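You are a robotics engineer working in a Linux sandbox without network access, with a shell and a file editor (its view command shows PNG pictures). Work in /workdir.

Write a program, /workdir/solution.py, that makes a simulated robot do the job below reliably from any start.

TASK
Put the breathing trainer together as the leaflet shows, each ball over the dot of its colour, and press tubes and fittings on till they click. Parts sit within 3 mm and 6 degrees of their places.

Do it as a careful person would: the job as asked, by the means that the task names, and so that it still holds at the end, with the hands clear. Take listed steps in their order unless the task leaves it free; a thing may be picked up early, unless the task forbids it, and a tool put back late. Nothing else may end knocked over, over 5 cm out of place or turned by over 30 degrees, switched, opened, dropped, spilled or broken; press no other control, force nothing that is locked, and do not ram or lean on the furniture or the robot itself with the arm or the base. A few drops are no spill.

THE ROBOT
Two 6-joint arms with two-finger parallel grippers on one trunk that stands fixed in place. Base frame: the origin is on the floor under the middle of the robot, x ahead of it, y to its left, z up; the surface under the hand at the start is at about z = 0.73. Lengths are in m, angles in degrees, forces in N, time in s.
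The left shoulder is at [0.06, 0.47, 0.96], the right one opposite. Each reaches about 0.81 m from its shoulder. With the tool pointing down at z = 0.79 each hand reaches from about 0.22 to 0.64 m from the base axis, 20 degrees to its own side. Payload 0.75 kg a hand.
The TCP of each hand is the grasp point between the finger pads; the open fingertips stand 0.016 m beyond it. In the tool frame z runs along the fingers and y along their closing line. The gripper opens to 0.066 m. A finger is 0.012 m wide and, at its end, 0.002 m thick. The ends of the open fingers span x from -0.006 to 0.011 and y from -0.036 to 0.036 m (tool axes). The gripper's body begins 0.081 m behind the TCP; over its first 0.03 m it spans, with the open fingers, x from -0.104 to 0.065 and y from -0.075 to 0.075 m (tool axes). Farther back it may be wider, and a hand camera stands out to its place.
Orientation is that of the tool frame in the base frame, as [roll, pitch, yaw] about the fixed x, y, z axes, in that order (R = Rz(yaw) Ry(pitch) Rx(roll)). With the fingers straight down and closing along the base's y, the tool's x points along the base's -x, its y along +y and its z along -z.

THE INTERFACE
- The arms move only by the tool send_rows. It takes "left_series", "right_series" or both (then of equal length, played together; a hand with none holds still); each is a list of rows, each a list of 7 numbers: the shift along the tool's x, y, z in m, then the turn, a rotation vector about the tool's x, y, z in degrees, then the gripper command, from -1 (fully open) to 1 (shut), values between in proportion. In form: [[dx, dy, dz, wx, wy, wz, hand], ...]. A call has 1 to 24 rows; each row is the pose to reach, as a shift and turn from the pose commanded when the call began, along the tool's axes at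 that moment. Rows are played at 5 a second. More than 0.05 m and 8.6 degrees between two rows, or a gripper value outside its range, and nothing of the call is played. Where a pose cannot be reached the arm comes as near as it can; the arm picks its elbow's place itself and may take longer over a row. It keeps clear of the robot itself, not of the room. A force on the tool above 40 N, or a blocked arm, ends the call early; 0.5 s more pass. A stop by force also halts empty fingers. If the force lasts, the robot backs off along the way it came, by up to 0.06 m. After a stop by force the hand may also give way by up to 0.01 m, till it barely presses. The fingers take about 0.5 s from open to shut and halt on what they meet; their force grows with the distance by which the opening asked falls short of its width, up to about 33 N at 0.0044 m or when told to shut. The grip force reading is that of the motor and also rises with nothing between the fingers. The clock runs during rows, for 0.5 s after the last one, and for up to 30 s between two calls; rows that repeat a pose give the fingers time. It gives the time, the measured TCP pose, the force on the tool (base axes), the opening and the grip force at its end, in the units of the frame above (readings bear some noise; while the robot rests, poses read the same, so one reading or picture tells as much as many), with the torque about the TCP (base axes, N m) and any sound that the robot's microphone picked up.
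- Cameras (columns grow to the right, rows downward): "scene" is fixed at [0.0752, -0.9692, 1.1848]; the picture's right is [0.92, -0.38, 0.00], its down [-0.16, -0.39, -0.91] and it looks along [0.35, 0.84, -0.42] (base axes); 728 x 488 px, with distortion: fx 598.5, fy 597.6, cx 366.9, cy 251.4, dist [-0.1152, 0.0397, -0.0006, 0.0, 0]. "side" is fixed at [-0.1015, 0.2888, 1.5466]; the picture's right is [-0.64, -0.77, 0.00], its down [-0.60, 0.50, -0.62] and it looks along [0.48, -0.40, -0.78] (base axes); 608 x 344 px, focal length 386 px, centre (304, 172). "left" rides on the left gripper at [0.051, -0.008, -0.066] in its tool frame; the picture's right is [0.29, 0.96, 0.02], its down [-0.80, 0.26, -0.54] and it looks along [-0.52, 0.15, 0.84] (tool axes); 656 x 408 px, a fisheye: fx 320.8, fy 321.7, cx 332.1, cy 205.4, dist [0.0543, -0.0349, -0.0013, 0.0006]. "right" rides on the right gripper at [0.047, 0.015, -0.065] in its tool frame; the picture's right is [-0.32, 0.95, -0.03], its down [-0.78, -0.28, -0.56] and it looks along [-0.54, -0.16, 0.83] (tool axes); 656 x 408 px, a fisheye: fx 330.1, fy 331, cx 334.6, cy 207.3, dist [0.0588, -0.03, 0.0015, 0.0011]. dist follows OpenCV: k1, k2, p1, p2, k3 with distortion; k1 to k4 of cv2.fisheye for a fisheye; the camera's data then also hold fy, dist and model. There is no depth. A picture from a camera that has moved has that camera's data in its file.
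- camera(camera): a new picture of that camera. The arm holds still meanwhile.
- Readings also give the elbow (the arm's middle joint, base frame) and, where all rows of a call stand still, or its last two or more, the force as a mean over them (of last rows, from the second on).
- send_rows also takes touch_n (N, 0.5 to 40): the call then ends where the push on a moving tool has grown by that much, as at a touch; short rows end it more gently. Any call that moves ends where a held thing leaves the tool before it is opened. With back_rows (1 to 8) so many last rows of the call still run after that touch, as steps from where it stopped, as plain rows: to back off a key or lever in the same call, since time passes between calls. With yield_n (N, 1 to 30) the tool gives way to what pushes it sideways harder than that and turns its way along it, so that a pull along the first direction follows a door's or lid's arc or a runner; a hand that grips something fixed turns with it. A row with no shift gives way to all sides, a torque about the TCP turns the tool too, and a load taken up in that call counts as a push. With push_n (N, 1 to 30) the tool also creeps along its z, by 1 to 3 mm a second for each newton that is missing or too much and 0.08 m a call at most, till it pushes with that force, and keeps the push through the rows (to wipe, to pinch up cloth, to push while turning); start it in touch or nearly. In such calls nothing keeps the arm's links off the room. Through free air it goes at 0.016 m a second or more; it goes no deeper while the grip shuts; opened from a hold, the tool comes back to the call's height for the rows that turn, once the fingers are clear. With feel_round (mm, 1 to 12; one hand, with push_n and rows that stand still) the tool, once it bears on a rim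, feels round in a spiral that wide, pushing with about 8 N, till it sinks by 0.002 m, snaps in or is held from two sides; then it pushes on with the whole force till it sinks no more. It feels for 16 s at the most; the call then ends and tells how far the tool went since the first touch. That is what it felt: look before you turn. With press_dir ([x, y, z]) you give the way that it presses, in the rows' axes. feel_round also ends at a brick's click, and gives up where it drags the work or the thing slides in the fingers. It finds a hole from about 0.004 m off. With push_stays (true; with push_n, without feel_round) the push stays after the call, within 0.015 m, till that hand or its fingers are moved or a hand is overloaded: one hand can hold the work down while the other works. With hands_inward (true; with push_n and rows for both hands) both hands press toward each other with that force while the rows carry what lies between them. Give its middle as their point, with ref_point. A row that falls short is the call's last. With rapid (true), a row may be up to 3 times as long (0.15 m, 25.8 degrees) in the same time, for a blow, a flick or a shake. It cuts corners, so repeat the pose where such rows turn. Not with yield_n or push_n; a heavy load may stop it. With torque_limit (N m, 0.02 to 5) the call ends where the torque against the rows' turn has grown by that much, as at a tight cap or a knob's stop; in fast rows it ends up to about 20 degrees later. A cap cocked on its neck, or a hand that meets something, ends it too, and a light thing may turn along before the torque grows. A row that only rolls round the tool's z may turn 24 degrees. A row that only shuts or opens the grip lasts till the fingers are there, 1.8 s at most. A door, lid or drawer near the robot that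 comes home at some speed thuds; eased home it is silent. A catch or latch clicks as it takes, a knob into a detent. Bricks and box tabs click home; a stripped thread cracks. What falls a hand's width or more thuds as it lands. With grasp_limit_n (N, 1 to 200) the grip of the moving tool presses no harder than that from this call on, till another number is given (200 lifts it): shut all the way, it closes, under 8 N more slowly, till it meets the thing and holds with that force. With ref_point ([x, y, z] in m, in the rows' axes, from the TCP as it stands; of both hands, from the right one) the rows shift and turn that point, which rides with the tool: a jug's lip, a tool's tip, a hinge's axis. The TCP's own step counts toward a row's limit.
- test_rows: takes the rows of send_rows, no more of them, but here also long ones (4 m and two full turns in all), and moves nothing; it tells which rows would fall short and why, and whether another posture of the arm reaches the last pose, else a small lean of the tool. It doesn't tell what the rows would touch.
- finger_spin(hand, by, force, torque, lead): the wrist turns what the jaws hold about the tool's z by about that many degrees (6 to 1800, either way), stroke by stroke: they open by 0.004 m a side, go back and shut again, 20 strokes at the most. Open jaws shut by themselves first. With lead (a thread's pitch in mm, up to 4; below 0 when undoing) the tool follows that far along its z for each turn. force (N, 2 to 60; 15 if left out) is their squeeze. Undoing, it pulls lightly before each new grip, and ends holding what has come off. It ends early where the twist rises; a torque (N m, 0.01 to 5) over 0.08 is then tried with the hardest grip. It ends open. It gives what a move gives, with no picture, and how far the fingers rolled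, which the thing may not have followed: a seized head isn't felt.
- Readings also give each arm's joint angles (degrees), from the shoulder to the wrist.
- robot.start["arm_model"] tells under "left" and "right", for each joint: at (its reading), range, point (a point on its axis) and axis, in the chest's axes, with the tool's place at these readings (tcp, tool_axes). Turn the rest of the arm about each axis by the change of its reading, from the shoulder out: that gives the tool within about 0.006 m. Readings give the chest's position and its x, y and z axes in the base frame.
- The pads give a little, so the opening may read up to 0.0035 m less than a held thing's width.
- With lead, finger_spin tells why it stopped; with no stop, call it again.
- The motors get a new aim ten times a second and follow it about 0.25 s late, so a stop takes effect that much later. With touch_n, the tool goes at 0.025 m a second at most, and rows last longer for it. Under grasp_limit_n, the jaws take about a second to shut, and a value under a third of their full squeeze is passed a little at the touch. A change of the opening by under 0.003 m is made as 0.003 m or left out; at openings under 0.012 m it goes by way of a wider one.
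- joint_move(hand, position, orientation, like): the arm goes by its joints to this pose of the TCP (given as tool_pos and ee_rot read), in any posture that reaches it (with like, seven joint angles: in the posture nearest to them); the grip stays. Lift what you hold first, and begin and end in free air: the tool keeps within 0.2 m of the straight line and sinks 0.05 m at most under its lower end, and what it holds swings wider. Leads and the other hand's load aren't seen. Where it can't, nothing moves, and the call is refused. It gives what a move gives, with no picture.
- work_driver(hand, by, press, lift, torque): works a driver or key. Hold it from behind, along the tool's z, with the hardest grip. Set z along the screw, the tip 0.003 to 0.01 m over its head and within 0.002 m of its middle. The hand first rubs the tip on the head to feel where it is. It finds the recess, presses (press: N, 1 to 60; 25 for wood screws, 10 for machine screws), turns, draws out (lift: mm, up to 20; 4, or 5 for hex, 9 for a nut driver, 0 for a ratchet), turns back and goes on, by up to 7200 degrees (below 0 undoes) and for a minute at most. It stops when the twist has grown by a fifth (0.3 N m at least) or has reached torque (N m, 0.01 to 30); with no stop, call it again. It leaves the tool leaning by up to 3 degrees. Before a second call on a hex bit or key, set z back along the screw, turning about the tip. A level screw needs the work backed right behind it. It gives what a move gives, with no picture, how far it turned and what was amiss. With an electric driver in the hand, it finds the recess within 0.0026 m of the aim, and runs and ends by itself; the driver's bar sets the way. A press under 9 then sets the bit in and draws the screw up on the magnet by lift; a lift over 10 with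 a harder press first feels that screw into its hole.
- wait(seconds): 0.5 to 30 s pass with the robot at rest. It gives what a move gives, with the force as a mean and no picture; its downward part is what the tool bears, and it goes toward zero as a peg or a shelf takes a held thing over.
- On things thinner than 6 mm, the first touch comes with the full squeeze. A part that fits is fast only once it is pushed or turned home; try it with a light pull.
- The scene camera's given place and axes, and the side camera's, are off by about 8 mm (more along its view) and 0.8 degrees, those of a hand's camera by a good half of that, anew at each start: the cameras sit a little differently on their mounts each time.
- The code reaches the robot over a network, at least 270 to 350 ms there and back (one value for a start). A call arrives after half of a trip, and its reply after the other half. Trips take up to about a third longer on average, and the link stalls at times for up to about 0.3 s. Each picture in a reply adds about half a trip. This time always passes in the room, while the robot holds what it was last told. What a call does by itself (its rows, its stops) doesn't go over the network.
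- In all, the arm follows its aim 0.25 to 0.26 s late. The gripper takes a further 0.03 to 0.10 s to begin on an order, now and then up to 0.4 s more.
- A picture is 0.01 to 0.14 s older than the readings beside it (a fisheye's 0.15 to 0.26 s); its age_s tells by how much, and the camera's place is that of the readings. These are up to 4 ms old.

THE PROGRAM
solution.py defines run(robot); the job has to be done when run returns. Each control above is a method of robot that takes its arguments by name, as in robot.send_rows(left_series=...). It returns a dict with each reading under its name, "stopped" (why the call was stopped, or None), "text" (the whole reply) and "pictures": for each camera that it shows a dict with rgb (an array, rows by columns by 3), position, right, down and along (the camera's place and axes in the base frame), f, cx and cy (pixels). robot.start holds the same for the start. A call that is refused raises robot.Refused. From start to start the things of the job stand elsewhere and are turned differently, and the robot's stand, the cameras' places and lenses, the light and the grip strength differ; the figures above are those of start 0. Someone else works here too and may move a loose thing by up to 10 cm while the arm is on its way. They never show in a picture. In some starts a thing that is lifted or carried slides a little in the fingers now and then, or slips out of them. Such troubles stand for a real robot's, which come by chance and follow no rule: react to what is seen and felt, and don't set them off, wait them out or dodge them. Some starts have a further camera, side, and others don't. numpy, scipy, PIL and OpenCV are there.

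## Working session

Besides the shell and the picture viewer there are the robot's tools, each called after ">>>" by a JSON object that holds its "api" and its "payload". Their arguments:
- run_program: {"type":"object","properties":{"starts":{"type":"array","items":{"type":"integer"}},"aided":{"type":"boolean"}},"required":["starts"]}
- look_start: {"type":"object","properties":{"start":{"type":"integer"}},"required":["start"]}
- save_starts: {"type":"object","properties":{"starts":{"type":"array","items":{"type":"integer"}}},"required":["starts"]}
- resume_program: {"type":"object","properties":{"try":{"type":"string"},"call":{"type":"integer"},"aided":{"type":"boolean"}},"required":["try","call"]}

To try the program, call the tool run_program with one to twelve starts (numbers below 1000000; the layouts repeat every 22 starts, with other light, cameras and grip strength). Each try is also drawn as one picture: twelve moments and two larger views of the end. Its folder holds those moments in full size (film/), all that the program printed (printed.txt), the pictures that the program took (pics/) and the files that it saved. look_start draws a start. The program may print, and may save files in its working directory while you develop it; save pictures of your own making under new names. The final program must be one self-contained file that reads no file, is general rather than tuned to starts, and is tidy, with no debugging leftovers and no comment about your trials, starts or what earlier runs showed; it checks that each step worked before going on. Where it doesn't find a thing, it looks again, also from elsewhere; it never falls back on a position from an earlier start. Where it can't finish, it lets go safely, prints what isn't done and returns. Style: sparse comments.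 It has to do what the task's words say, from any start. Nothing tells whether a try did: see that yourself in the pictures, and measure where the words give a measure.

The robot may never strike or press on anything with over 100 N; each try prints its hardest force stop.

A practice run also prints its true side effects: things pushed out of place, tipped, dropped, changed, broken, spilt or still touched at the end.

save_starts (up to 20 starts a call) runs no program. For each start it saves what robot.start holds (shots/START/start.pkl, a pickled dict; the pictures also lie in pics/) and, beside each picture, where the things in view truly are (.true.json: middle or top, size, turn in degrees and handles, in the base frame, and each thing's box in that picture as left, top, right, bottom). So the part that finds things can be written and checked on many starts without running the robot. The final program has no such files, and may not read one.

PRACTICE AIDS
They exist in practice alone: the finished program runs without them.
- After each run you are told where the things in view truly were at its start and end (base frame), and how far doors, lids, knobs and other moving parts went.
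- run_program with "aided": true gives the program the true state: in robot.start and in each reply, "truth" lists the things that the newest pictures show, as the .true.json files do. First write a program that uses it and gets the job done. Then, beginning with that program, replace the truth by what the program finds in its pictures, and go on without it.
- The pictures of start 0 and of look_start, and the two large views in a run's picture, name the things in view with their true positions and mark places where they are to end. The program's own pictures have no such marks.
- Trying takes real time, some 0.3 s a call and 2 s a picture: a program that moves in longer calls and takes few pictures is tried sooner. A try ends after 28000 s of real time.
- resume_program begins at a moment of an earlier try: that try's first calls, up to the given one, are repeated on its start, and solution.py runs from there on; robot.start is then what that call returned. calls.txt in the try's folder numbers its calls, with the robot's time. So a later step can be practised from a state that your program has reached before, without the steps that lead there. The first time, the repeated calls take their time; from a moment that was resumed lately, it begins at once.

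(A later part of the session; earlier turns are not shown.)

```bash
cd /workdir && cat src/c_shape.py src/c_parts.py src/d_view.py
```

```text
# ---------------------------------------------------------------- shapes

# Weights on log RGB that grow from outside an edge to inside it; zero stands for any contrast.
ANY = np.zeros(3)
BRIGHT = np.array([1, 1, 1]) / 0.45
BLUE = np.array([-0.7, -0.3, 1]) / 0.25
LABEL = np.array([1, 0, 0]) / 0.4
DOT = np.array([0, 0, -1]) / 0.4
TEAL = np.array([-1, 0.4, 0.6]) / 0.35
TINT = np.array([-0.2, -0.8, 1]) / 0.05
FLANK = np.array([0.1, -1, 0.5]) / 0.055
COLOURS = {"red": np.array([1, -0.7, -0.3]) / 0.6, "yellow": np.array([0.4, 0.6, -1]) / 0.5,
           "green": np.array([-0.3, 1, -0.7]) / 0.25}


def ring(hx, hy, corner):
    """Points round an ellipse (no corner given) or a rounded rectangle, and their tangents."""
    if corner is None:
        t = np.linspace(0, 2 * np.pi, int(np.clip(2 * max(hx, hy), 12, 32)), endpoint=False)
        P, D = np.c_[hx * np.cos(t), hy * np.sin(t)], np.c_[-hx * np.sin(t), hy * np.cos(t)]
    else:
        P, D = [], []
        for k, (a, b) in enumerate([(hx, hy), (hy, hx)] * 2):
            y = np.linspace(corner - b, b - corner, int((b - corner) / 2.5) + 3)[1:-1]
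            t = np.linspace(0, np.pi / 2, 6)[1:-1] if corner else np.zeros(0)
            R = turn(2, k * np.pi / 2)[:2, :2].T
            P.append(np.r_[np.c_[a + 0 * y, y], np.c_[np.cos(t), np.sin(t)] * corner + [a - corner, b - corner]] @ R)
            D.append(np.r_[np.c_[0 * y, 1 + 0 * y], np.c_[-np.sin(t), np.cos(t)]] @ R)
        P, D = np.concatenate(P), np.concatenate(D)
    return np.c_[P, 0 * P[:, 0]], unit(np.c_[D, 0 * D[:, 0]])


class Piece:
    """An upright prism or frustum, in mm. `rims` says whether its lower and upper rims show."""

    def __init__(self, z0, z1, hx, hy=None, corner=None, at=(0, 0), top=None, rims=(True, True)):
        hy = hx if hy is None else hy
        self.z, self.at, self.rims, self.corner = (z0, z1), np.array(at, float), rims, corner
        self.half = np.array([(hx, hy), top or (hx, hy)], float)
        rim, self.tangent = ring(hx, hy, corner)
        self.low = rim + [*at, z0]
        self.high = rim * [*(self.half[1] / self.half[0]), 0] + [*at, z1]
        self.normal = unit(np.cross(self.tangent, self.high - self.low))

    def distance(self, P):
        z0, z1 = self.z
        half = self.half[0]
        if (half != self.half[1]).any():
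            half = half + np.clip((P[..., 2:] - z0) / (z1 - z0), 0, 1) * (self.half[1] - half)
        r = half.min(-1) if self.corner is None else self.corner
        dx, dy = np.abs(P[..., 0] - self.at[0]) - half[..., 0] + r, np.abs(P[..., 1] - self.at[1]) - half[..., 1] + r
        side = np.hypot(np.maximum(dx, 0), np.maximum(dy, 0)) + np.minimum(np.maximum(dx, dy), 0) - r
        end = np.maximum(z0 - P[..., 2], P[..., 2] - z1)
        return np.hypot(np.maximum(side, 0), np.maximum(end, 0)) + np.minimum(np.maximum(side, end), 0)

    def flanks(self, eye):
        """The lines along which the side turns away from the eye."""
        f = (self.normal * (eye - self.low)).sum(1)
        n = int((self.z[1] - self.z[0]) / 3)
        for i in np.nonzero((f * np.roll(f, -1) < 0) & (n > 1))[0]:
            j = (i + 1) % len(f)
            a, b, out = [V[i] + (V[j] - V[i]) * f[i] / (f[i] - f[j]) for V in (self.low, self.high, self.normal)]
            yield a + (b - a) * (np.arange(n)[:, None] + 0.5) / n, unit(b - a), out


class Shape:
    """Pieces and flat marks. `edges` gives what a camera sees: points, outward normals and contrasts."""
    STEPS = np.r_[1.5, 3.5, np.arange(6, 125, 6)]
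    scale = 0.965

    def __init__(self, pieces, contrast=ANY, marks=(), bands=(), inner=ANY, scale=None):
        if scale:
            self.scale = scale
        self.pieces, self.contrast, self.marks, self.bands, self.inner = pieces, contrast, marks, bands, inner
        self.corners = np.concatenate([V for p in pieces for V in (p.low, p.high)])
        self.height = self.corners[:, 2].max()

    def size(self, mm):
        return np.asarray(mm) * self.scale * MM

    def middle(self, T):
        return apply(T, self.size(EZ * self.height / 2))

    def distance(self, P):
        return self.size(np.min([p.distance(P / self.size(1)) for p in self.pieces], 0))

    def blocked(self, P, way):
        steps = self.STEPS[self.STEPS < np.ptp(self.corners, axis=0).max()]
        return (self.distance(self.size(P[:, None] + way[:, None] * steps[:, None])) < -0.1 * MM).any(1)

    def lines(self, eye):
        for p in self.pieces:
            front = (p.normal * (eye - p.low)).sum(1) > 0
            for shown, rim, sign, z in zip(p.rims, (p.low, p.high), (-1, 1), p.z):
                cap = sign * (eye[2] - z) > 0
                if shown and cap:
                    yield rim[~front], p.tangent[~front], p.normal[~front] * [1, 1, 0], self.contrast
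                    if self.inner is not None:
                        yield rim[front], p.tangent[front], p.normal[front] * [1, 1, 0], self.inner
                elif shown:
                    yield rim[front], p.tangent[front], sign * (p.high - p.low)[front], self.contrast
            for line in p.flanks(eye):
                yield *line, self.contrast
        for mark, contrast in self.marks:
            if (eye[2] - mark.z[0]) * (mark.z[1] - mark.z[0]) > 0:
                yield mark.low, mark.tangent, mark.normal, contrast
        for band, contrast in self.bands:
            front = (band.normal * unit(eye - band.low)).sum(1) > 0.2
            for rim, sign in ((band.low, -1), (band.high, 1)):
                yield rim[front], band.tangent[front], sign * EZ, contrast

    def raw_edges(self, eye):
        lines = [np.broadcast_arrays(*line) for line in self.lines(eye)]
        P, tangent, out, contrast = (np.concatenate(part) for part in zip(*lines))
        back = unit(eye - P)
        m = unit(np.cross(tangent, back))
        return P, m * np.sign((m * out).sum(1, keepdims=True)), contrast, back

    def edges(self, eye):
        P, m, contrast, back = self.raw_edges(eye / self.size(1))
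        seen = ~self.blocked(P + 0.3 * m, back)
        inner = self.blocked(P + m, -back) & (contrast == self.contrast).all(1)
        if self.inner is None:
            seen &= ~inner
        else:
            contrast[inner] = self.inner
        return self.size(P[seen]), m[seen], contrast[seen]


class Ball(Shape):
    def edges(self, eye):
        r = self.size(self.height / 2)
        d = norm(eye - r * EZ)
        t = np.linspace(0, 2 * np.pi, 32, endpoint=False)
        m = np.c_[np.cos(t), np.sin(t), 0 * t] * np.sqrt(1 - (r / d) ** 2) + EZ * r / d
        m = m @ along(0, eye - r * EZ)[:3, :3].T
        return r * (EZ + m), m, np.tile(self.contrast, (len(m), 1))


class Tube(Shape):
    """Clear, dark at its flanks, with a band round each end that shows all the way round."""

    def lines(self, eye):
        for line in self.pieces[0].flanks(eye):
            yield *line, self.contrast
        for band, contrast in self.bands:
            yield band.low, band.tangent, -EZ, contrast
            yield band.high, band.tangent, EZ, contrast

    def edges(self, eye):
        P, m, contrast, _ = self.raw_edges(eye / self.size(1))
        return self.size(P), m, contrast


PLATE, POST_AT, SPIGOT_AT = 16, (-68.6, 20), (-60.5, -28.4)
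COLLARS = [(20.1 + 46.4 * k, 20) for k in (-1, 0, 1)]
DOTS = [(x, -17.3) for x, _ in COLLARS]
LOW, HIGH, NEITHER = (True, False), (False, True), (False, False)


def mark(z, hx, contrast, facing=1, **shape):
    return Piece(z, z + facing * 0.1, hx, **shape), contrast * facing


BASE = Shape([Piece(0, PLATE, 90, 48.8, corner=14), Piece(PLATE, 116.7, 11, at=POST_AT, rims=HIGH),
              Piece(PLATE, 21.5, 11.5, at=SPIGOT_AT, rims=HIGH), Piece(21.5, 34.8, 7.8, at=SPIGOT_AT, rims=HIGH),
              *[Piece(PLATE, 27.8, 21.1, at=at, rims=HIGH) for at in COLLARS]], BLUE,
             [*[mark(PLATE, 7.85, DOT, at=at) for at in DOTS],
              *[mark(PLATE, 20.35, LABEL, hy=18.35, corner=0, at=(x, -25.4)) for x, _ in DOTS],
              *[mark(27.8, 18.1, -BRIGHT, at=at) for at in COLLARS], mark(116.7, 7, -BRIGHT, at=POST_AT)], inner=None)
SEAT = Shape([Piece(0, 22, 13.5)], ANY, [mark(22, 5.2, -BRIGHT)], inner=BRIGHT)
TUBE = Tube([Piece(0, 100, 17)], FLANK, bands=[(Piece(z, z + 4, 17), ANY) for z in (0, 96)])
TUBE_CORE = Shape([Piece(1, 99, 14.5)], TINT, inner=None)
BALLS = {name: Ball([Piece(0, 24, 12)], contrast) for name, contrast in COLOURS.items()}
HEAD = Shape([Piece(9.8, 24, 87, 20.8, corner=14)], BLUE)
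FILTER = Shape([Piece(0, 11.5, 11.5, rims=LOW), Piece(11.5, 15, 19, top=(22, 22), rims=LOW), Piece(15, 23, 22, rims=NEITHER),
                Piece(23, 26.5, 22, top=(19, 19)), Piece(26.5, 36.5, 7.3, rims=LOW), Piece(36.5, 38, 7.3, top=(6, 6), rims=HIGH)],
               bands=[(Piece(16, 21, 21.6), TEAL)])
NECK = Shape([Piece(0, 13, 11.4, rims=LOW), Piece(13, 59, 11, rims=HIGH), Piece(59, 67, 6, rims=NEITHER),
              Piece(67, 69, 6, top=(4.7, 4.7), rims=HIGH)], TEAL, inner=None)
MOUTHPIECE = Shape([Piece(0, 12, 10.4, rims=LOW), Piece(12, 30, 10.4, top=(14.1, 5.5), rims=NEITHER),
                    Piece(30, 46, 14.1, 5.5, top=(14.3, 5.5), rims=HIGH)], BRIGHT)

BOARDS = [Shape([Piece(0, 6, 135, 100, corner=11, rims=HIGH)], contrast)
          for contrast in (np.array([0.6, 0, 0.4]) / 0.3, np.array([-1, 0, 0.3]) / 0.3)]
LEAFLET = Shape([Piece(-3, 0, 210, 148.5, corner=0, rims=HIGH)], BLUE * 2,
                [mark(0, 62, BLUE, hy=33, corner=10, at=(98, -103))], scale=1.0)

# Where a part is gripped: its axis, the heights along it, how far the fingertips pass it, and its width there.
HOLDS = {BASE: (POST_AT, [100], 7, 21.5), SEAT: ((0, 0), [18.5], 3.5, 27), TUBE: ((0, 0), [86, 75], 8, 34),
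         HEAD: ((0, 0), [17], 5, 42), FILTER: ((0, 0), [21], 5, 44), NECK: ((0, 0), [47, 36], 5, 22),
         MOUTHPIECE: ((0, 0), [29], 5, 25), **{ball: ((0, 0), [12], 4.5, 24) for ball in BALLS.values()}}

# ---------------------------------------------------------------- pictures

# A finger's extent in x and y at some distances behind its tip, in mm.
FINGER = {0: (-5, 5.2, -0.2, 1.5), 50: (-22.8, 15.1, 4.3, 23.1), 51: (-23, 21, 4, 24), 56: (-26, 30, 4, 28),
          72: (-29, 31, 4, 32), 95: (-22, 22, 4, 32)}


def camera_frame(picture):
    axes = np.array([picture["right"], picture["down"], picture["along"]]).T
    return frame(Rotation.from_matrix(axes).as_matrix(), picture["position"])


def sample(image, uv, how=cv2.INTER_LINEAR):
    """Image values at any array of pixel positions; zero outside."""
    flat = uv.reshape(-1, 2).astype(np.float32)
    padded = np.concatenate([flat, np.zeros((-len(flat) % 1024 + 1024, 2), np.float32)]).reshape(-1, 1024, 2)
    out = cv2.remap(image, padded, None, how)
    return out.reshape(-1, *image.shape[2:])[:len(flat)].reshape(*uv.shape[:-1], *image.shape[2:])


def finger_hulls(gap):
    """Point clouds round the tapering end and round the root of each finger."""
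    for side, depths in itertools.product((1, -1), ((0, 50), (51, 56, 72, 95))):
        P = np.array([(x * MM, side * (gap / 2 + y * MM), -d * MM)
                      for d in depths for x in FINGER[d][:2] for y in FINGER[d][2:]])
        yield np.concatenate([(P[:, None] * u + P * (1 - u)).reshape(-1, 3) for u in (0, 0.25, 0.5)])


class View:
    """A hand camera's picture with the arm's state at the time."""

    def __init__(self, picture, arm):
        self.rgb, self.arm, self.q, self.gap = picture["rgb"], arm, arm.q.copy(), arm.gap
        self.f, self.c = np.array([picture["f"], picture["fy"]]), np.array([picture["cx"], picture["cy"]])
        self.k = picture["dist"]
        self.maps = {}
        v, u = np.indices(self.rgb.shape[:2])
        self.lit = (np.hypot(u - self.c[0], v - self.c[1]) < 320).astype(np.uint8)
        self.lit[[0, -1]] = 0
        self.place()

    def place(self):
        self.T, self.clear = self.arm.eye, self.lit
        self.clear = self.cover(*finger_hulls(self.gap)).clear
        self.T = self.arm.pose(self.q) @ self.arm.eye

    def bend(self, t2):
        k = self.k
        return 1 + t2 * (k[0] + t2 * (k[1] + t2 * (k[2] + t2 * k[3])))

    def project(self, P):
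        r = np.hypot(P[..., 0], P[..., 1]) + 1e-9
        t = np.minimum(np.arctan2(r, P[..., 2]), 1.5)
        return P[..., :2] * (t * self.bend(t * t) / r)[..., None] * self.f + self.c

    def pixels(self, P):
        return self.project(apply(inv(self.T), P))

    def rays(self, uv):
        m = (np.asarray(uv, float) - self.c) / self.f
        t = r = norm(m, axis=-1, keepdims=True) + 1e-9
        for _ in range(8):
            t = r / self.bend(t * t)
        return np.concatenate([m * np.sin(t) / r, np.cos(t)], -1) @ self.T[:3, :3].T

    def at_height(self, uv, z):
        d = self.rays(uv)
        return self.T[:3, 3] + d * (z - self.T[2, 3]) / np.minimum(d[..., 2:], -0.05)

    def blurred(self, sigma):
        if sigma not in self.maps:
            self.maps[sigma] = cv2.GaussianBlur(self.rgb.astype(np.float32), (0, 0), sigma)
        return self.maps[sigma]

    def cover(self, *clouds, grow=3):
        """A copy of this view in which the hulls of these point clouds count as hidden."""
        other = copy.copy(self)
        mask = np.zeros_like(self.clear)
        for P in clouds:
            P = apply(inv(self.T), P)
            if (P[:, 2] > 0).sum() > 2:
                cv2.fillConvexPoly(mask, cv2.convexHull(self.project(P[P[:, 2] > 0]).round().astype(np.int32)), 1)
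        other.clear = self.clear * (1 - cv2.dilate(mask, np.ones((2 * grow + 1,) * 2)))
        return other

    def without(self, things):
        return self.cover(*[apply(T, shape.size(np.r_[p.low, p.high])) for shape, T in things for p in shape.pieces])

    def riding(self):
        """This view in the frame of its hand."""
        other = copy.copy(self)
        other.T = self.arm.eye
        return other
```

```bash
cd /workdir && cat src/e_fit.py src/f_calib.py src/g_find.py
```

```text
# ---------------------------------------------------------------- fitting shapes to edges

OPPONENTS = np.array([[1.7, 1.7, 1.7], [4.7, -4.7, 0], [2.7, 2.7, -5.4]], np.float32).T


def response(d, contrast):
    """How well a step in log colour suits an edge's contrast, from -1 to 1."""
    if contrast.ndim == 1 and contrast.any():
        return np.tanh(d @ contrast.astype(d.dtype))
    plain = np.sqrt(np.square(d @ OPPONENTS) @ np.ones(3, d.dtype)) - 0.15
    return np.tanh(plain if contrast.ndim == 1 else np.where(contrast.any(-1), (d * contrast).sum(-1), plain))


def outline(view, shape, T):
    """The shape's edges in the camera's frame, with the step that moves each by one pixel."""
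    A = inv(view.T) @ T
    P, m, contrast = shape.edges(inv(A)[:3, 3])
    X = apply(A, P)
    return P, X, m @ A[:3, :3].T * norm(X, axis=1, keepdims=True) / view.f[0], contrast


def measure(view, X, step, contrast, reach):
    """Offset in pixels and strength of the best edge near each point, and which points are in sight."""
    s = np.arange(-reach - 2, reach + 2.01, 0.5)
    uv = view.project(X[:, None] + s[:, None] * step[:, None])
    colour, clear = sample(view.blurred(0.8), uv), sample(view.clear, uv, cv2.INTER_NEAREST)
    slope = norm(colour[:, 2:] - colour[:, :-2], axis=2)[:, 2:-2]
    a, b, c = slope[:, :-2], slope[:, 1:-1], slope[:, 2:]
    s, clear = s[4:-4], clear[:, 4:-4]
    strength = response(np.log((colour[:, :-8] + 8) / (colour[:, 8:] + 8)), contrast[:, None]) * (b >= c) * (b > a) * clear
    i = np.arange(len(X)), (strength * np.exp(-0.5 * (s / reach) ** 2)).argmax(1)
    offset = s[i[1]] + 0.25 * (a - c)[i] / np.minimum((a - 2 * b + c)[i], -1e-6)
    return offset, np.where(strength[i] > 0.2, strength[i], 0), clear[:, len(s) // 2] > 0


class Fit:
    """A pose refined against edges; `spread` is the prior on shifts and turns along the working frame's axes."""

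    def __init__(self, views, shape, T, spread, reaches=(6, 4, 3, 2, 2), prior=None):
        prior = T if prior is None else prior
        stiffness = np.diag(1 / np.square(spread))
        for reach in reaches:
            pivot = shape.middle(T)
            J, r, w, seen = map(np.concatenate, zip(*[self.rows(v, shape, T, pivot, reach) for v in views]))
            off = np.r_[pivot - shape.middle(prior), to_twist(T @ inv(prior))[3:]]
            x = np.zeros(6)
            for width in (reach / 2, reach / 3, reach / 4):
                weight = 0.5 * w / (1 + ((r - J @ x) / width) ** 2)
                self.information = J.T @ (weight[:, None] * J)
                x = np.linalg.solve(self.information + stiffness, J.T @ (weight * r) - stiffness @ off)
            T = shift(pivot) @ from_twist(x) @ shift(-pivot) @ T
        self.T, self.seen = T, seen.sum()
        self.support = (w * seen * np.exp(-0.5 * ((r - J @ x) / 0.8) ** 2)).sum()
        self.score = self.support / (self.seen + 10)

    @staticmethod
    def rows(view, shape, T, pivot, reach):
        P, X, step, contrast = outline(view, shape, T)
        offset, strength, seen = measure(view, X, step, contrast, reach)
        n = step @ view.T[:3, :3].T / ((step ** 2).sum(1, keepdims=True) + 1e-18)
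        return np.c_[n, np.cross(apply(T, P) - pivot, n)], offset, strength, seen


def rate(views, shape, T, moves, blur=2.0):
    """Edge response of the shape at each of the poses moves @ T."""
    total, count = 0, 10
    for view in views:
        _, X, step, contrast = outline(view, shape, T)
        keep = slice(None, None, len(X) // 150 + 1)
        A = inv(view.T) @ moves @ view.T
        inside, outside = (view.project(apply(A, X[keep] + k * blur * step[keep])) for k in (-1, 1))
        clear = sample(view.clear, inside, cv2.INTER_NEAREST) * sample(view.clear, outside, cv2.INTER_NEAREST)
        image = np.log(view.blurred(0.6 * blur) + 8)
        total = total + (response(sample(image, inside) - sample(image, outside), contrast[keep]) * clear).sum(1)
        count = count + clear.sum(1)
    return total / (0.5 * count + 0.5 * np.max(count))


def nudges(pivot, *ranges):
    """All combinations of shifts and turns about a pivot; each range is (limit, step), or None."""
    grids = [np.arange(-r[0], r[0] * 1.001, r[1]) if r else [0.0] for r in ranges]
    x = np.stack(np.meshgrid(*grids), -1).reshape(-1, 6)
    return shift(pivot) @ frame(Rotation.from_rotvec(x[:, 3:]).as_matrix(), x[:, :3]) @ shift(-pivot)


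def scan(views, shape, rest, area, yaws, count, level=None, cell=2 * MM):
    """Best places for a shape that lies as `rest` does, from the views laid flat at the height of its edges."""
    P, m, contrast = shape.edges(apply(inv(rest), shape.middle(rest) + [1e-3, 2e-3, 0.4]))
    P, m = apply(rest, P), m @ rest[:3, :3].T
    level = np.median(P[:, 2]) if level is None else level
    keep = np.nonzero(np.abs(P[:, 2] - level) < 14 * MM)[0]
    keep = keep[::len(keep) // 120 + 1]
    P, angle, (kinds, kind) = P[keep], np.arctan2(m[keep, 1], m[keep, 0]), np.unique(contrast[keep], axis=0, return_inverse=True)
    pad = int(norm(P[:, :2], axis=1).max() / cell) + 2
    xs, ys = (np.arange(low - pad * cell, high + pad * cell, cell) for low, high in area)
    grid = np.stack(np.broadcast_arrays(xs[:, None], ys, level), -1)
    total, weight = np.zeros((len(kinds), 16, len(xs), len(ys)), np.float32), 0
    for view in views:
        uv = view.pixels(grid)
        down = unit(view.T[:3, 3] - grid)[..., 2]
        clear = cv2.erode(sample(view.clear, uv, cv2.INTER_NEAREST), np.ones((3, 3))) * np.clip(3 * down - 1.6, 0, 1)
        if not clear.any():
            continue
        flat = cv2.GaussianBlur(np.log(sample(view.blurred(0.8), uv) + 8), (0, 0), 0.6)
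        dx, dy = np.gradient(-2.4 * flat, axis=(0, 1))
        for k in range(8):
            d = dx * float(np.cos(k * np.pi / 8)) + dy * float(np.sin(k * np.pi / 8))
            for i, contrast in enumerate(kinds):
                r = response(d, contrast) * clear.astype(np.float32)
                total[i, k] += r
                total[i, k + 8] += -r if contrast.any() else r
        weight = weight + clear
    total /= weight + 0.3
    best = np.full((len(xs) - 2 * pad, len(ys) - 2 * pad), -1, np.float32)
    best_yaw = np.zeros_like(best)
    for yaw in yaws:
        at = np.round(apply(turn(2, yaw), P)[:, :2] / cell).astype(int) + pad
        bins = np.round((angle + yaw) / (np.pi / 8)).astype(int) % 16
        score = sum(total[i, k, x:x + best.shape[0], y:y + best.shape[1]] for i, k, (x, y) in zip(kind, bins, at)) / len(P)
        best_yaw[score > best], best = yaw, np.maximum(best, score)
    i, j = np.nonzero((best == cv2.dilate(best, np.ones((9, 9)))) & (best > 0.05))
    order = np.argsort(-best[i, j])[:count]
    return [shift(xs[a + pad], ys[b + pad], 0) @ turn(2, float(best_yaw[a, b])) @ rest for a, b in zip(i[order], j[order])]


# ---------------------------------------------------------------- calibration

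class Fingers(Shape):
    """The three straight edges of each fingertip's silhouette, with the fingers open."""
    CORNERS = np.array([[11.4, 15.5, -32.3], [5, 0.55, 0.8], [-4.8, 0, -0.7], [-21.5, 4.6, -47.3]])

    def __init__(self, gap):
        self.gap, self.height = gap, 0

    def lines(self, eye):
        for side in (1, -1):
            Q = (self.CORNERS + [0, self.gap / 2 / MM, 0]) * [1, side, 1]
            for a, b, n, margin in zip(Q, Q[1:], (14, 6, 16), (0.07, 0.25, 0.07)):
                P = a + (b - a) * np.linspace(margin, 1 - margin, n)[:, None]
                yield P, unit(b - a), P - Q.mean(0), -BRIGHT / 4

    def edges(self, eye):
        P, m, contrast, _ = self.raw_edges(eye / MM)
        return P * MM, m, contrast


def find_eye(arm, views):
    """Places the camera against the fingertips, from the brightest of several pictures at each pixel."""
    view = views[0].riding()
    view.rgb, view.maps, view.clear = np.max([v.rgb for v in views], 0), {}, view.lit
    shape = Fingers(view.gap)
    moves = nudges(np.zeros(3), *[(12 * MM, 2 * MM)] * 3, None, None, None)
    T = moves[rate([view], shape, np.eye(4), moves, blur=5.0).argmax()]
    fit = Fit([view], shape, T, [6 * MM] * 3 + [0.4 * DEG] * 3, (8, 6, 4, 3, 2, 2), prior=np.eye(4))
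    if fit.score > 0.3:
        arm.eye = inv(fit.T) @ arm.eye
    return fit


ARM_SPREAD = np.r_[np.array([0.5, 0.7, 0.7, 1.5, 1.5, 1.5]) * DEG, np.array([1e-3, 0.04, 0.1, 0.3, 0.3, 1e-3]) * DEG,
                   [2 * MM] * 3, [0.2 * DEG] * 3, [2 * MM] * 3, [0.3 * DEG] * 3]


def adjust(arms, sightings, epochs):
    """Joint errors, table height and size that make the base stand still within each epoch."""
    _, first, epochs = np.unique(epochs, return_index=True, return_inverse=True)
    seen = np.array([s.seen for s in sightings])
    places = [s.view.T @ s.seen for s in sightings]
    x0 = np.r_[np.zeros(24 * len(arms)), 0.73, 0.965,
               np.ravel([(*places[i][:2, 3], np.arctan2(places[i][1, 0], places[i][0, 0])) for i in first])]
    q = np.array([s.view.q for s in sightings])
    owner = np.array([arms.index(s.view.arm) for s in sightings])
    weights = np.array([s.weights for s in sightings])
    n = 24 * len(arms)

    def errors(x):
        cameras = np.zeros_like(seen)
        for k, arm in enumerate(arms):
            arm.calibrate(x[24 * k:24 * k + 24] * ARM_SPREAD)
            cameras[owner == k] = arm.pose(q[owner == k]) @ arm.eye
        spots = x[n + 2:].reshape(-1, 3)[epochs]
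        expected = inv(cameras) @ shift(np.c_[spots[:, :2], np.full(len(spots), x[n])]) @ turn(2, spots[:, 2])
        miss = np.c_[expected[:, :3, 3] / x[n + 1] - seen[:, :3, 3], to_twist(expected @ inv(seen))[:, 3:]]
        return np.einsum("nij,nj->ni", weights, miss)

    def residuals(x):
        e = errors(x)
        size = (e ** 2).sum(1, keepdims=True) + 1e-9
        return np.r_[(e * np.sqrt(25 * np.log1p(size / 25) / size)).ravel(), x[:n], (x[n] - 0.73) / 0.01, (x[n + 1] - 0.965) / 0.04]

    solution = least_squares(residuals, x0, x_scale="jac", max_nfev=25)
    return 2 * solution.cost, solution.x, norm(errors(solution.x), axis=1)


def calibrate(arms, sightings):
    """Calibrates the arms, allowing for the base having been pushed between two pictures; gives the table's height."""
    epochs = np.array([s.epoch for s in sightings])
    best = adjust(arms, sightings, epochs)
    if (best[2] > 6).sum() > 1 or best[2][-1] > 6:
        jumps = norm(np.diff([(s.view.T @ s.seen)[:2, 3] for s in sightings], axis=0), axis=1) * (np.diff(epochs) == 0)
        for k in np.argsort(-jumps)[:4]:
            split = epochs + (np.arange(len(epochs)) > k)
            trial = adjust(arms, sightings, split)
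            if trial[0] + 30 < best[0]:
                best = (trial[0] + 30, *trial[1:])
                for s, epoch in zip(sightings, split):
                    s.epoch = epoch
    x = best[1]
    for k, arm in enumerate(arms):
        arm.calibrate(x[24 * k:24 * k + 24] * ARM_SPREAD)
    table, Shape.scale = x[24 * len(arms):][:2]
    return table, shift(*x[-3:-1], table) @ turn(2, x[-1])


class Sighting:
    """The base at unit size in one camera's frame, and how far to trust that."""

    def __init__(self, view, fit):
        self.view, self.epoch = view, 0
        self.seen = inv(view.T) @ fit.T
        self.seen[:3, 3] /= Shape.scale
        lever = np.eye(6)
        lever[:3, 3:] = np.cross(np.eye(3), fit.T[:3, 3] - BASE.middle(fit.T)).T
        A = np.kron(np.eye(2), view.T[:3, :3].T) @ lever
        spread = A @ inv(fit.information + np.eye(6)) @ A.T + np.diag(np.square([0.5 * MM] * 3 + [0.12 * DEG] * 3))
        self.weights = np.linalg.cholesky(inv(spread)).T


def sight_base(view, table, guess=None):
    """The base's pose in one view, or None."""
    free = [20 * MM] * 3 + [5 * DEG] * 3
    if guess is None:
        guesses = scan([view], BASE, shift(0, 0, table), ((0.22, 0.66), (-0.34, 0.16)), np.arange(0, 360, 5) * DEG, 2,
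                       level=table + BASE.size(PLATE), cell=3 * MM)
    else:
        moves = nudges(BASE.middle(guess), (9 * MM, 3 * MM), (9 * MM, 3 * MM), None, None, None, (3 * DEG, 3 * DEG))
        guesses = [moves[rate([view], BASE, guess, moves, blur=4.0).argmax()] @ guess]
    fits = [Fit([view], BASE, T, free, (9, 6, 4, 3, 2, 2)) for T in guesses]
    return max((f for f in fits if f.score > 0.5 and f.support > 70), key=lambda f: f.support, default=None)



# ---------------------------------------------------------------- finding the loose parts

BOARD = 5.5 * MM
AREAS = {"left": ((0.19, 0.75), (-0.3, 0.5)), "right": ((0.19, 0.68), (-0.62, 0.1))}
RESTING = [15 * MM, 15 * MM, 2.5 * MM, 6 * DEG, 6 * DEG, 15 * DEG]
STILL = np.eye(4)[None]


def lying(shape, z):
    """On its side along x, with its own y axis upright."""
    T = turn(1, (97 if shape is MOUTHPIECE else 90) * DEG) @ turn(2, np.pi / 2)
    return shift(0, 0, z - apply(T, shape.size(shape.corners))[:, 2].min()) @ shift(-shape.middle(T) * [1, 1, 0]) @ T


def guesses(views, shape, z, area, count):
    """Rough poses of the shape, for each way in which it may rest."""
    half, full = np.arange(0, 180, 6) * DEG, np.arange(0, 360, 10) * DEG
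    up, top = shift(0, 0, z), z + shape.size(shape.height)
    if shape is TUBE:
        return (scan(views, TUBE_CORE, lying(TUBE, z), area, half, count, cell=3 * MM)
                + scan(views, TUBE, lying(TUBE, z), area, half, count) + scan(views, TUBE, up, area, [0.0], count, top))
    if shape in (NECK, MOUTHPIECE):
        return scan(views, shape, lying(shape, z), area, full, count)
    return scan(views, shape, up, area, half if shape is HEAD else [0.0], count, top if shape is SEAT else None)


def best_views(views, shape, T, count=4):
    def merit(view):
        eye = view.T[:3, 3] - shape.middle(T)
        shown = sample(view.clear, view.pixels(apply(T, shape.size(shape.corners[::3]))), cv2.INTER_NEAREST).mean()
        return shown ** 2 * unit(eye)[2] / norm(eye)
    ranked = sorted(((merit(v), k) for k, v in enumerate(views)), reverse=True)
    return [views[k] for m, k in ranked[:count] if m > 0.25 * ranked[0][0]]


def colour_at(views, P):
    """The median log colour at some points."""
    seen = [sample(v.blurred(0.8), v.pixels(P))[sample(v.clear, v.pixels(P), cv2.INTER_NEAREST) > 0] for v in views]
    seen = np.concatenate(seen)
    return np.log(np.median(seen, 0) + 5) if len(seen) else np.zeros(3)


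def colour_name(colour):
    r, g, b = colour
    if r - g > 0.6 and r - b > 0.5:
        return "red"
    if min(r, g) - b > 0.6 and abs(r - g) < 0.45:
        return "yellow"
    return "green" if g - r > 0.35 and g - b > 0.1 else None


def refine(views, shape, T, spread=RESTING, reaches=(5, 4, 3, 2, 2)):
    """The best fit near T, scored by the part's colour as well as its edges."""
    slides = np.arange(-8, 9, 4) * MM if shape is TUBE and abs(T[2, 2]) < 0.5 else [0]
    fit = max((Fit(views, shape, T @ shift(0, 0, s), spread, reaches) for s in slides), key=lambda f: f.score)
    if shape is TUBE and abs(T[2, 2]) < 0.5:
        fit.score += 0.3 * rate(views, TUBE_CORE, fit.T, STILL, 3.5)[0]
    elif shape is TUBE:
        fit.score += 0.15
    elif isinstance(shape, Ball):
        inside = shape.middle(fit.T) + 4 * MM * np.r_[np.eye(3), -np.eye(3)]
        fit.score *= BALLS.get(colour_name(colour_at(views, inside))) is shape
    return fit


def overlap(a, b):
    (shape, T), (other, pose) = a, b
    spine = apply(T, shape.size(np.outer(np.linspace(0.15, 0.85, 8) * shape.height, EZ)))
    return other.distance(apply(inv(pose), spine)).min() < 4 * MM


def find_parts(views, wanted, table, area, taken):
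    """Poses for as many of the wanted shapes as show, each in a place of its own."""
    fits = []
    for shape in dict.fromkeys(wanted):
        for T in guesses(views, shape, table + BOARD / 2, area, 3 * wanted.count(shape) + 3):
            near = best_views(views, shape, T)
            if near:
                fits.append((refine(near, shape, T), shape))
    found, wanted = [], list(wanted)
    for fit, shape in sorted(fits, key=lambda f: -f[0].score):
        thing = shape, fit.T
        if shape in wanted and fit.score > 0.4 and not any(overlap(thing, other) for other in taken + found):
            wanted.remove(shape)
            found.append(thing)
    return found


def find_fixtures(views, table):
    """The two boards and the leaflet."""
    found = []
    for shape, area in zip(BOARDS, (((0.28, 0.58), (-0.1, 0.34)), ((0.28, 0.6), (-0.54, -0.12)))):
        starts = scan(views, shape, shift(0, 0, table), area, np.arange(-36, 37, 2) * DEG, 3, cell=3 * MM)
        fits = [Fit(views, shape, T, [10 * MM, 10 * MM, MM, 0.2 * DEG, 0.2 * DEG, 3 * DEG], (5, 3, 2)) for T in starts]
        found += [(shape, f.T) for f in sorted(fits, key=lambda f: -f.score)[:1] if f.score > 0.3]
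    T = shift(0.61, -0.13, table) @ turn(2, -np.pi / 2) @ turn(0, 60 * DEG) @ shift(0, 0.1485, 0)
    moves = nudges(T[:3, 3], (0.13, 0.01), (0.225, 0.0125), None, None, None, (16 * DEG, 4 * DEG))
    T = moves[rate(views, LEAFLET, T, moves, 6.0).argmax()] @ T
    fit = Fit(views, LEAFLET, T, [20 * MM, 20 * MM, 3 * MM, 0.3 * DEG, DEG, 4 * DEG], (9, 6, 4, 3))
    return found + [(LEAFLET, fit.T) if fit.score > 0.35 else UNSEEN[1]]
```

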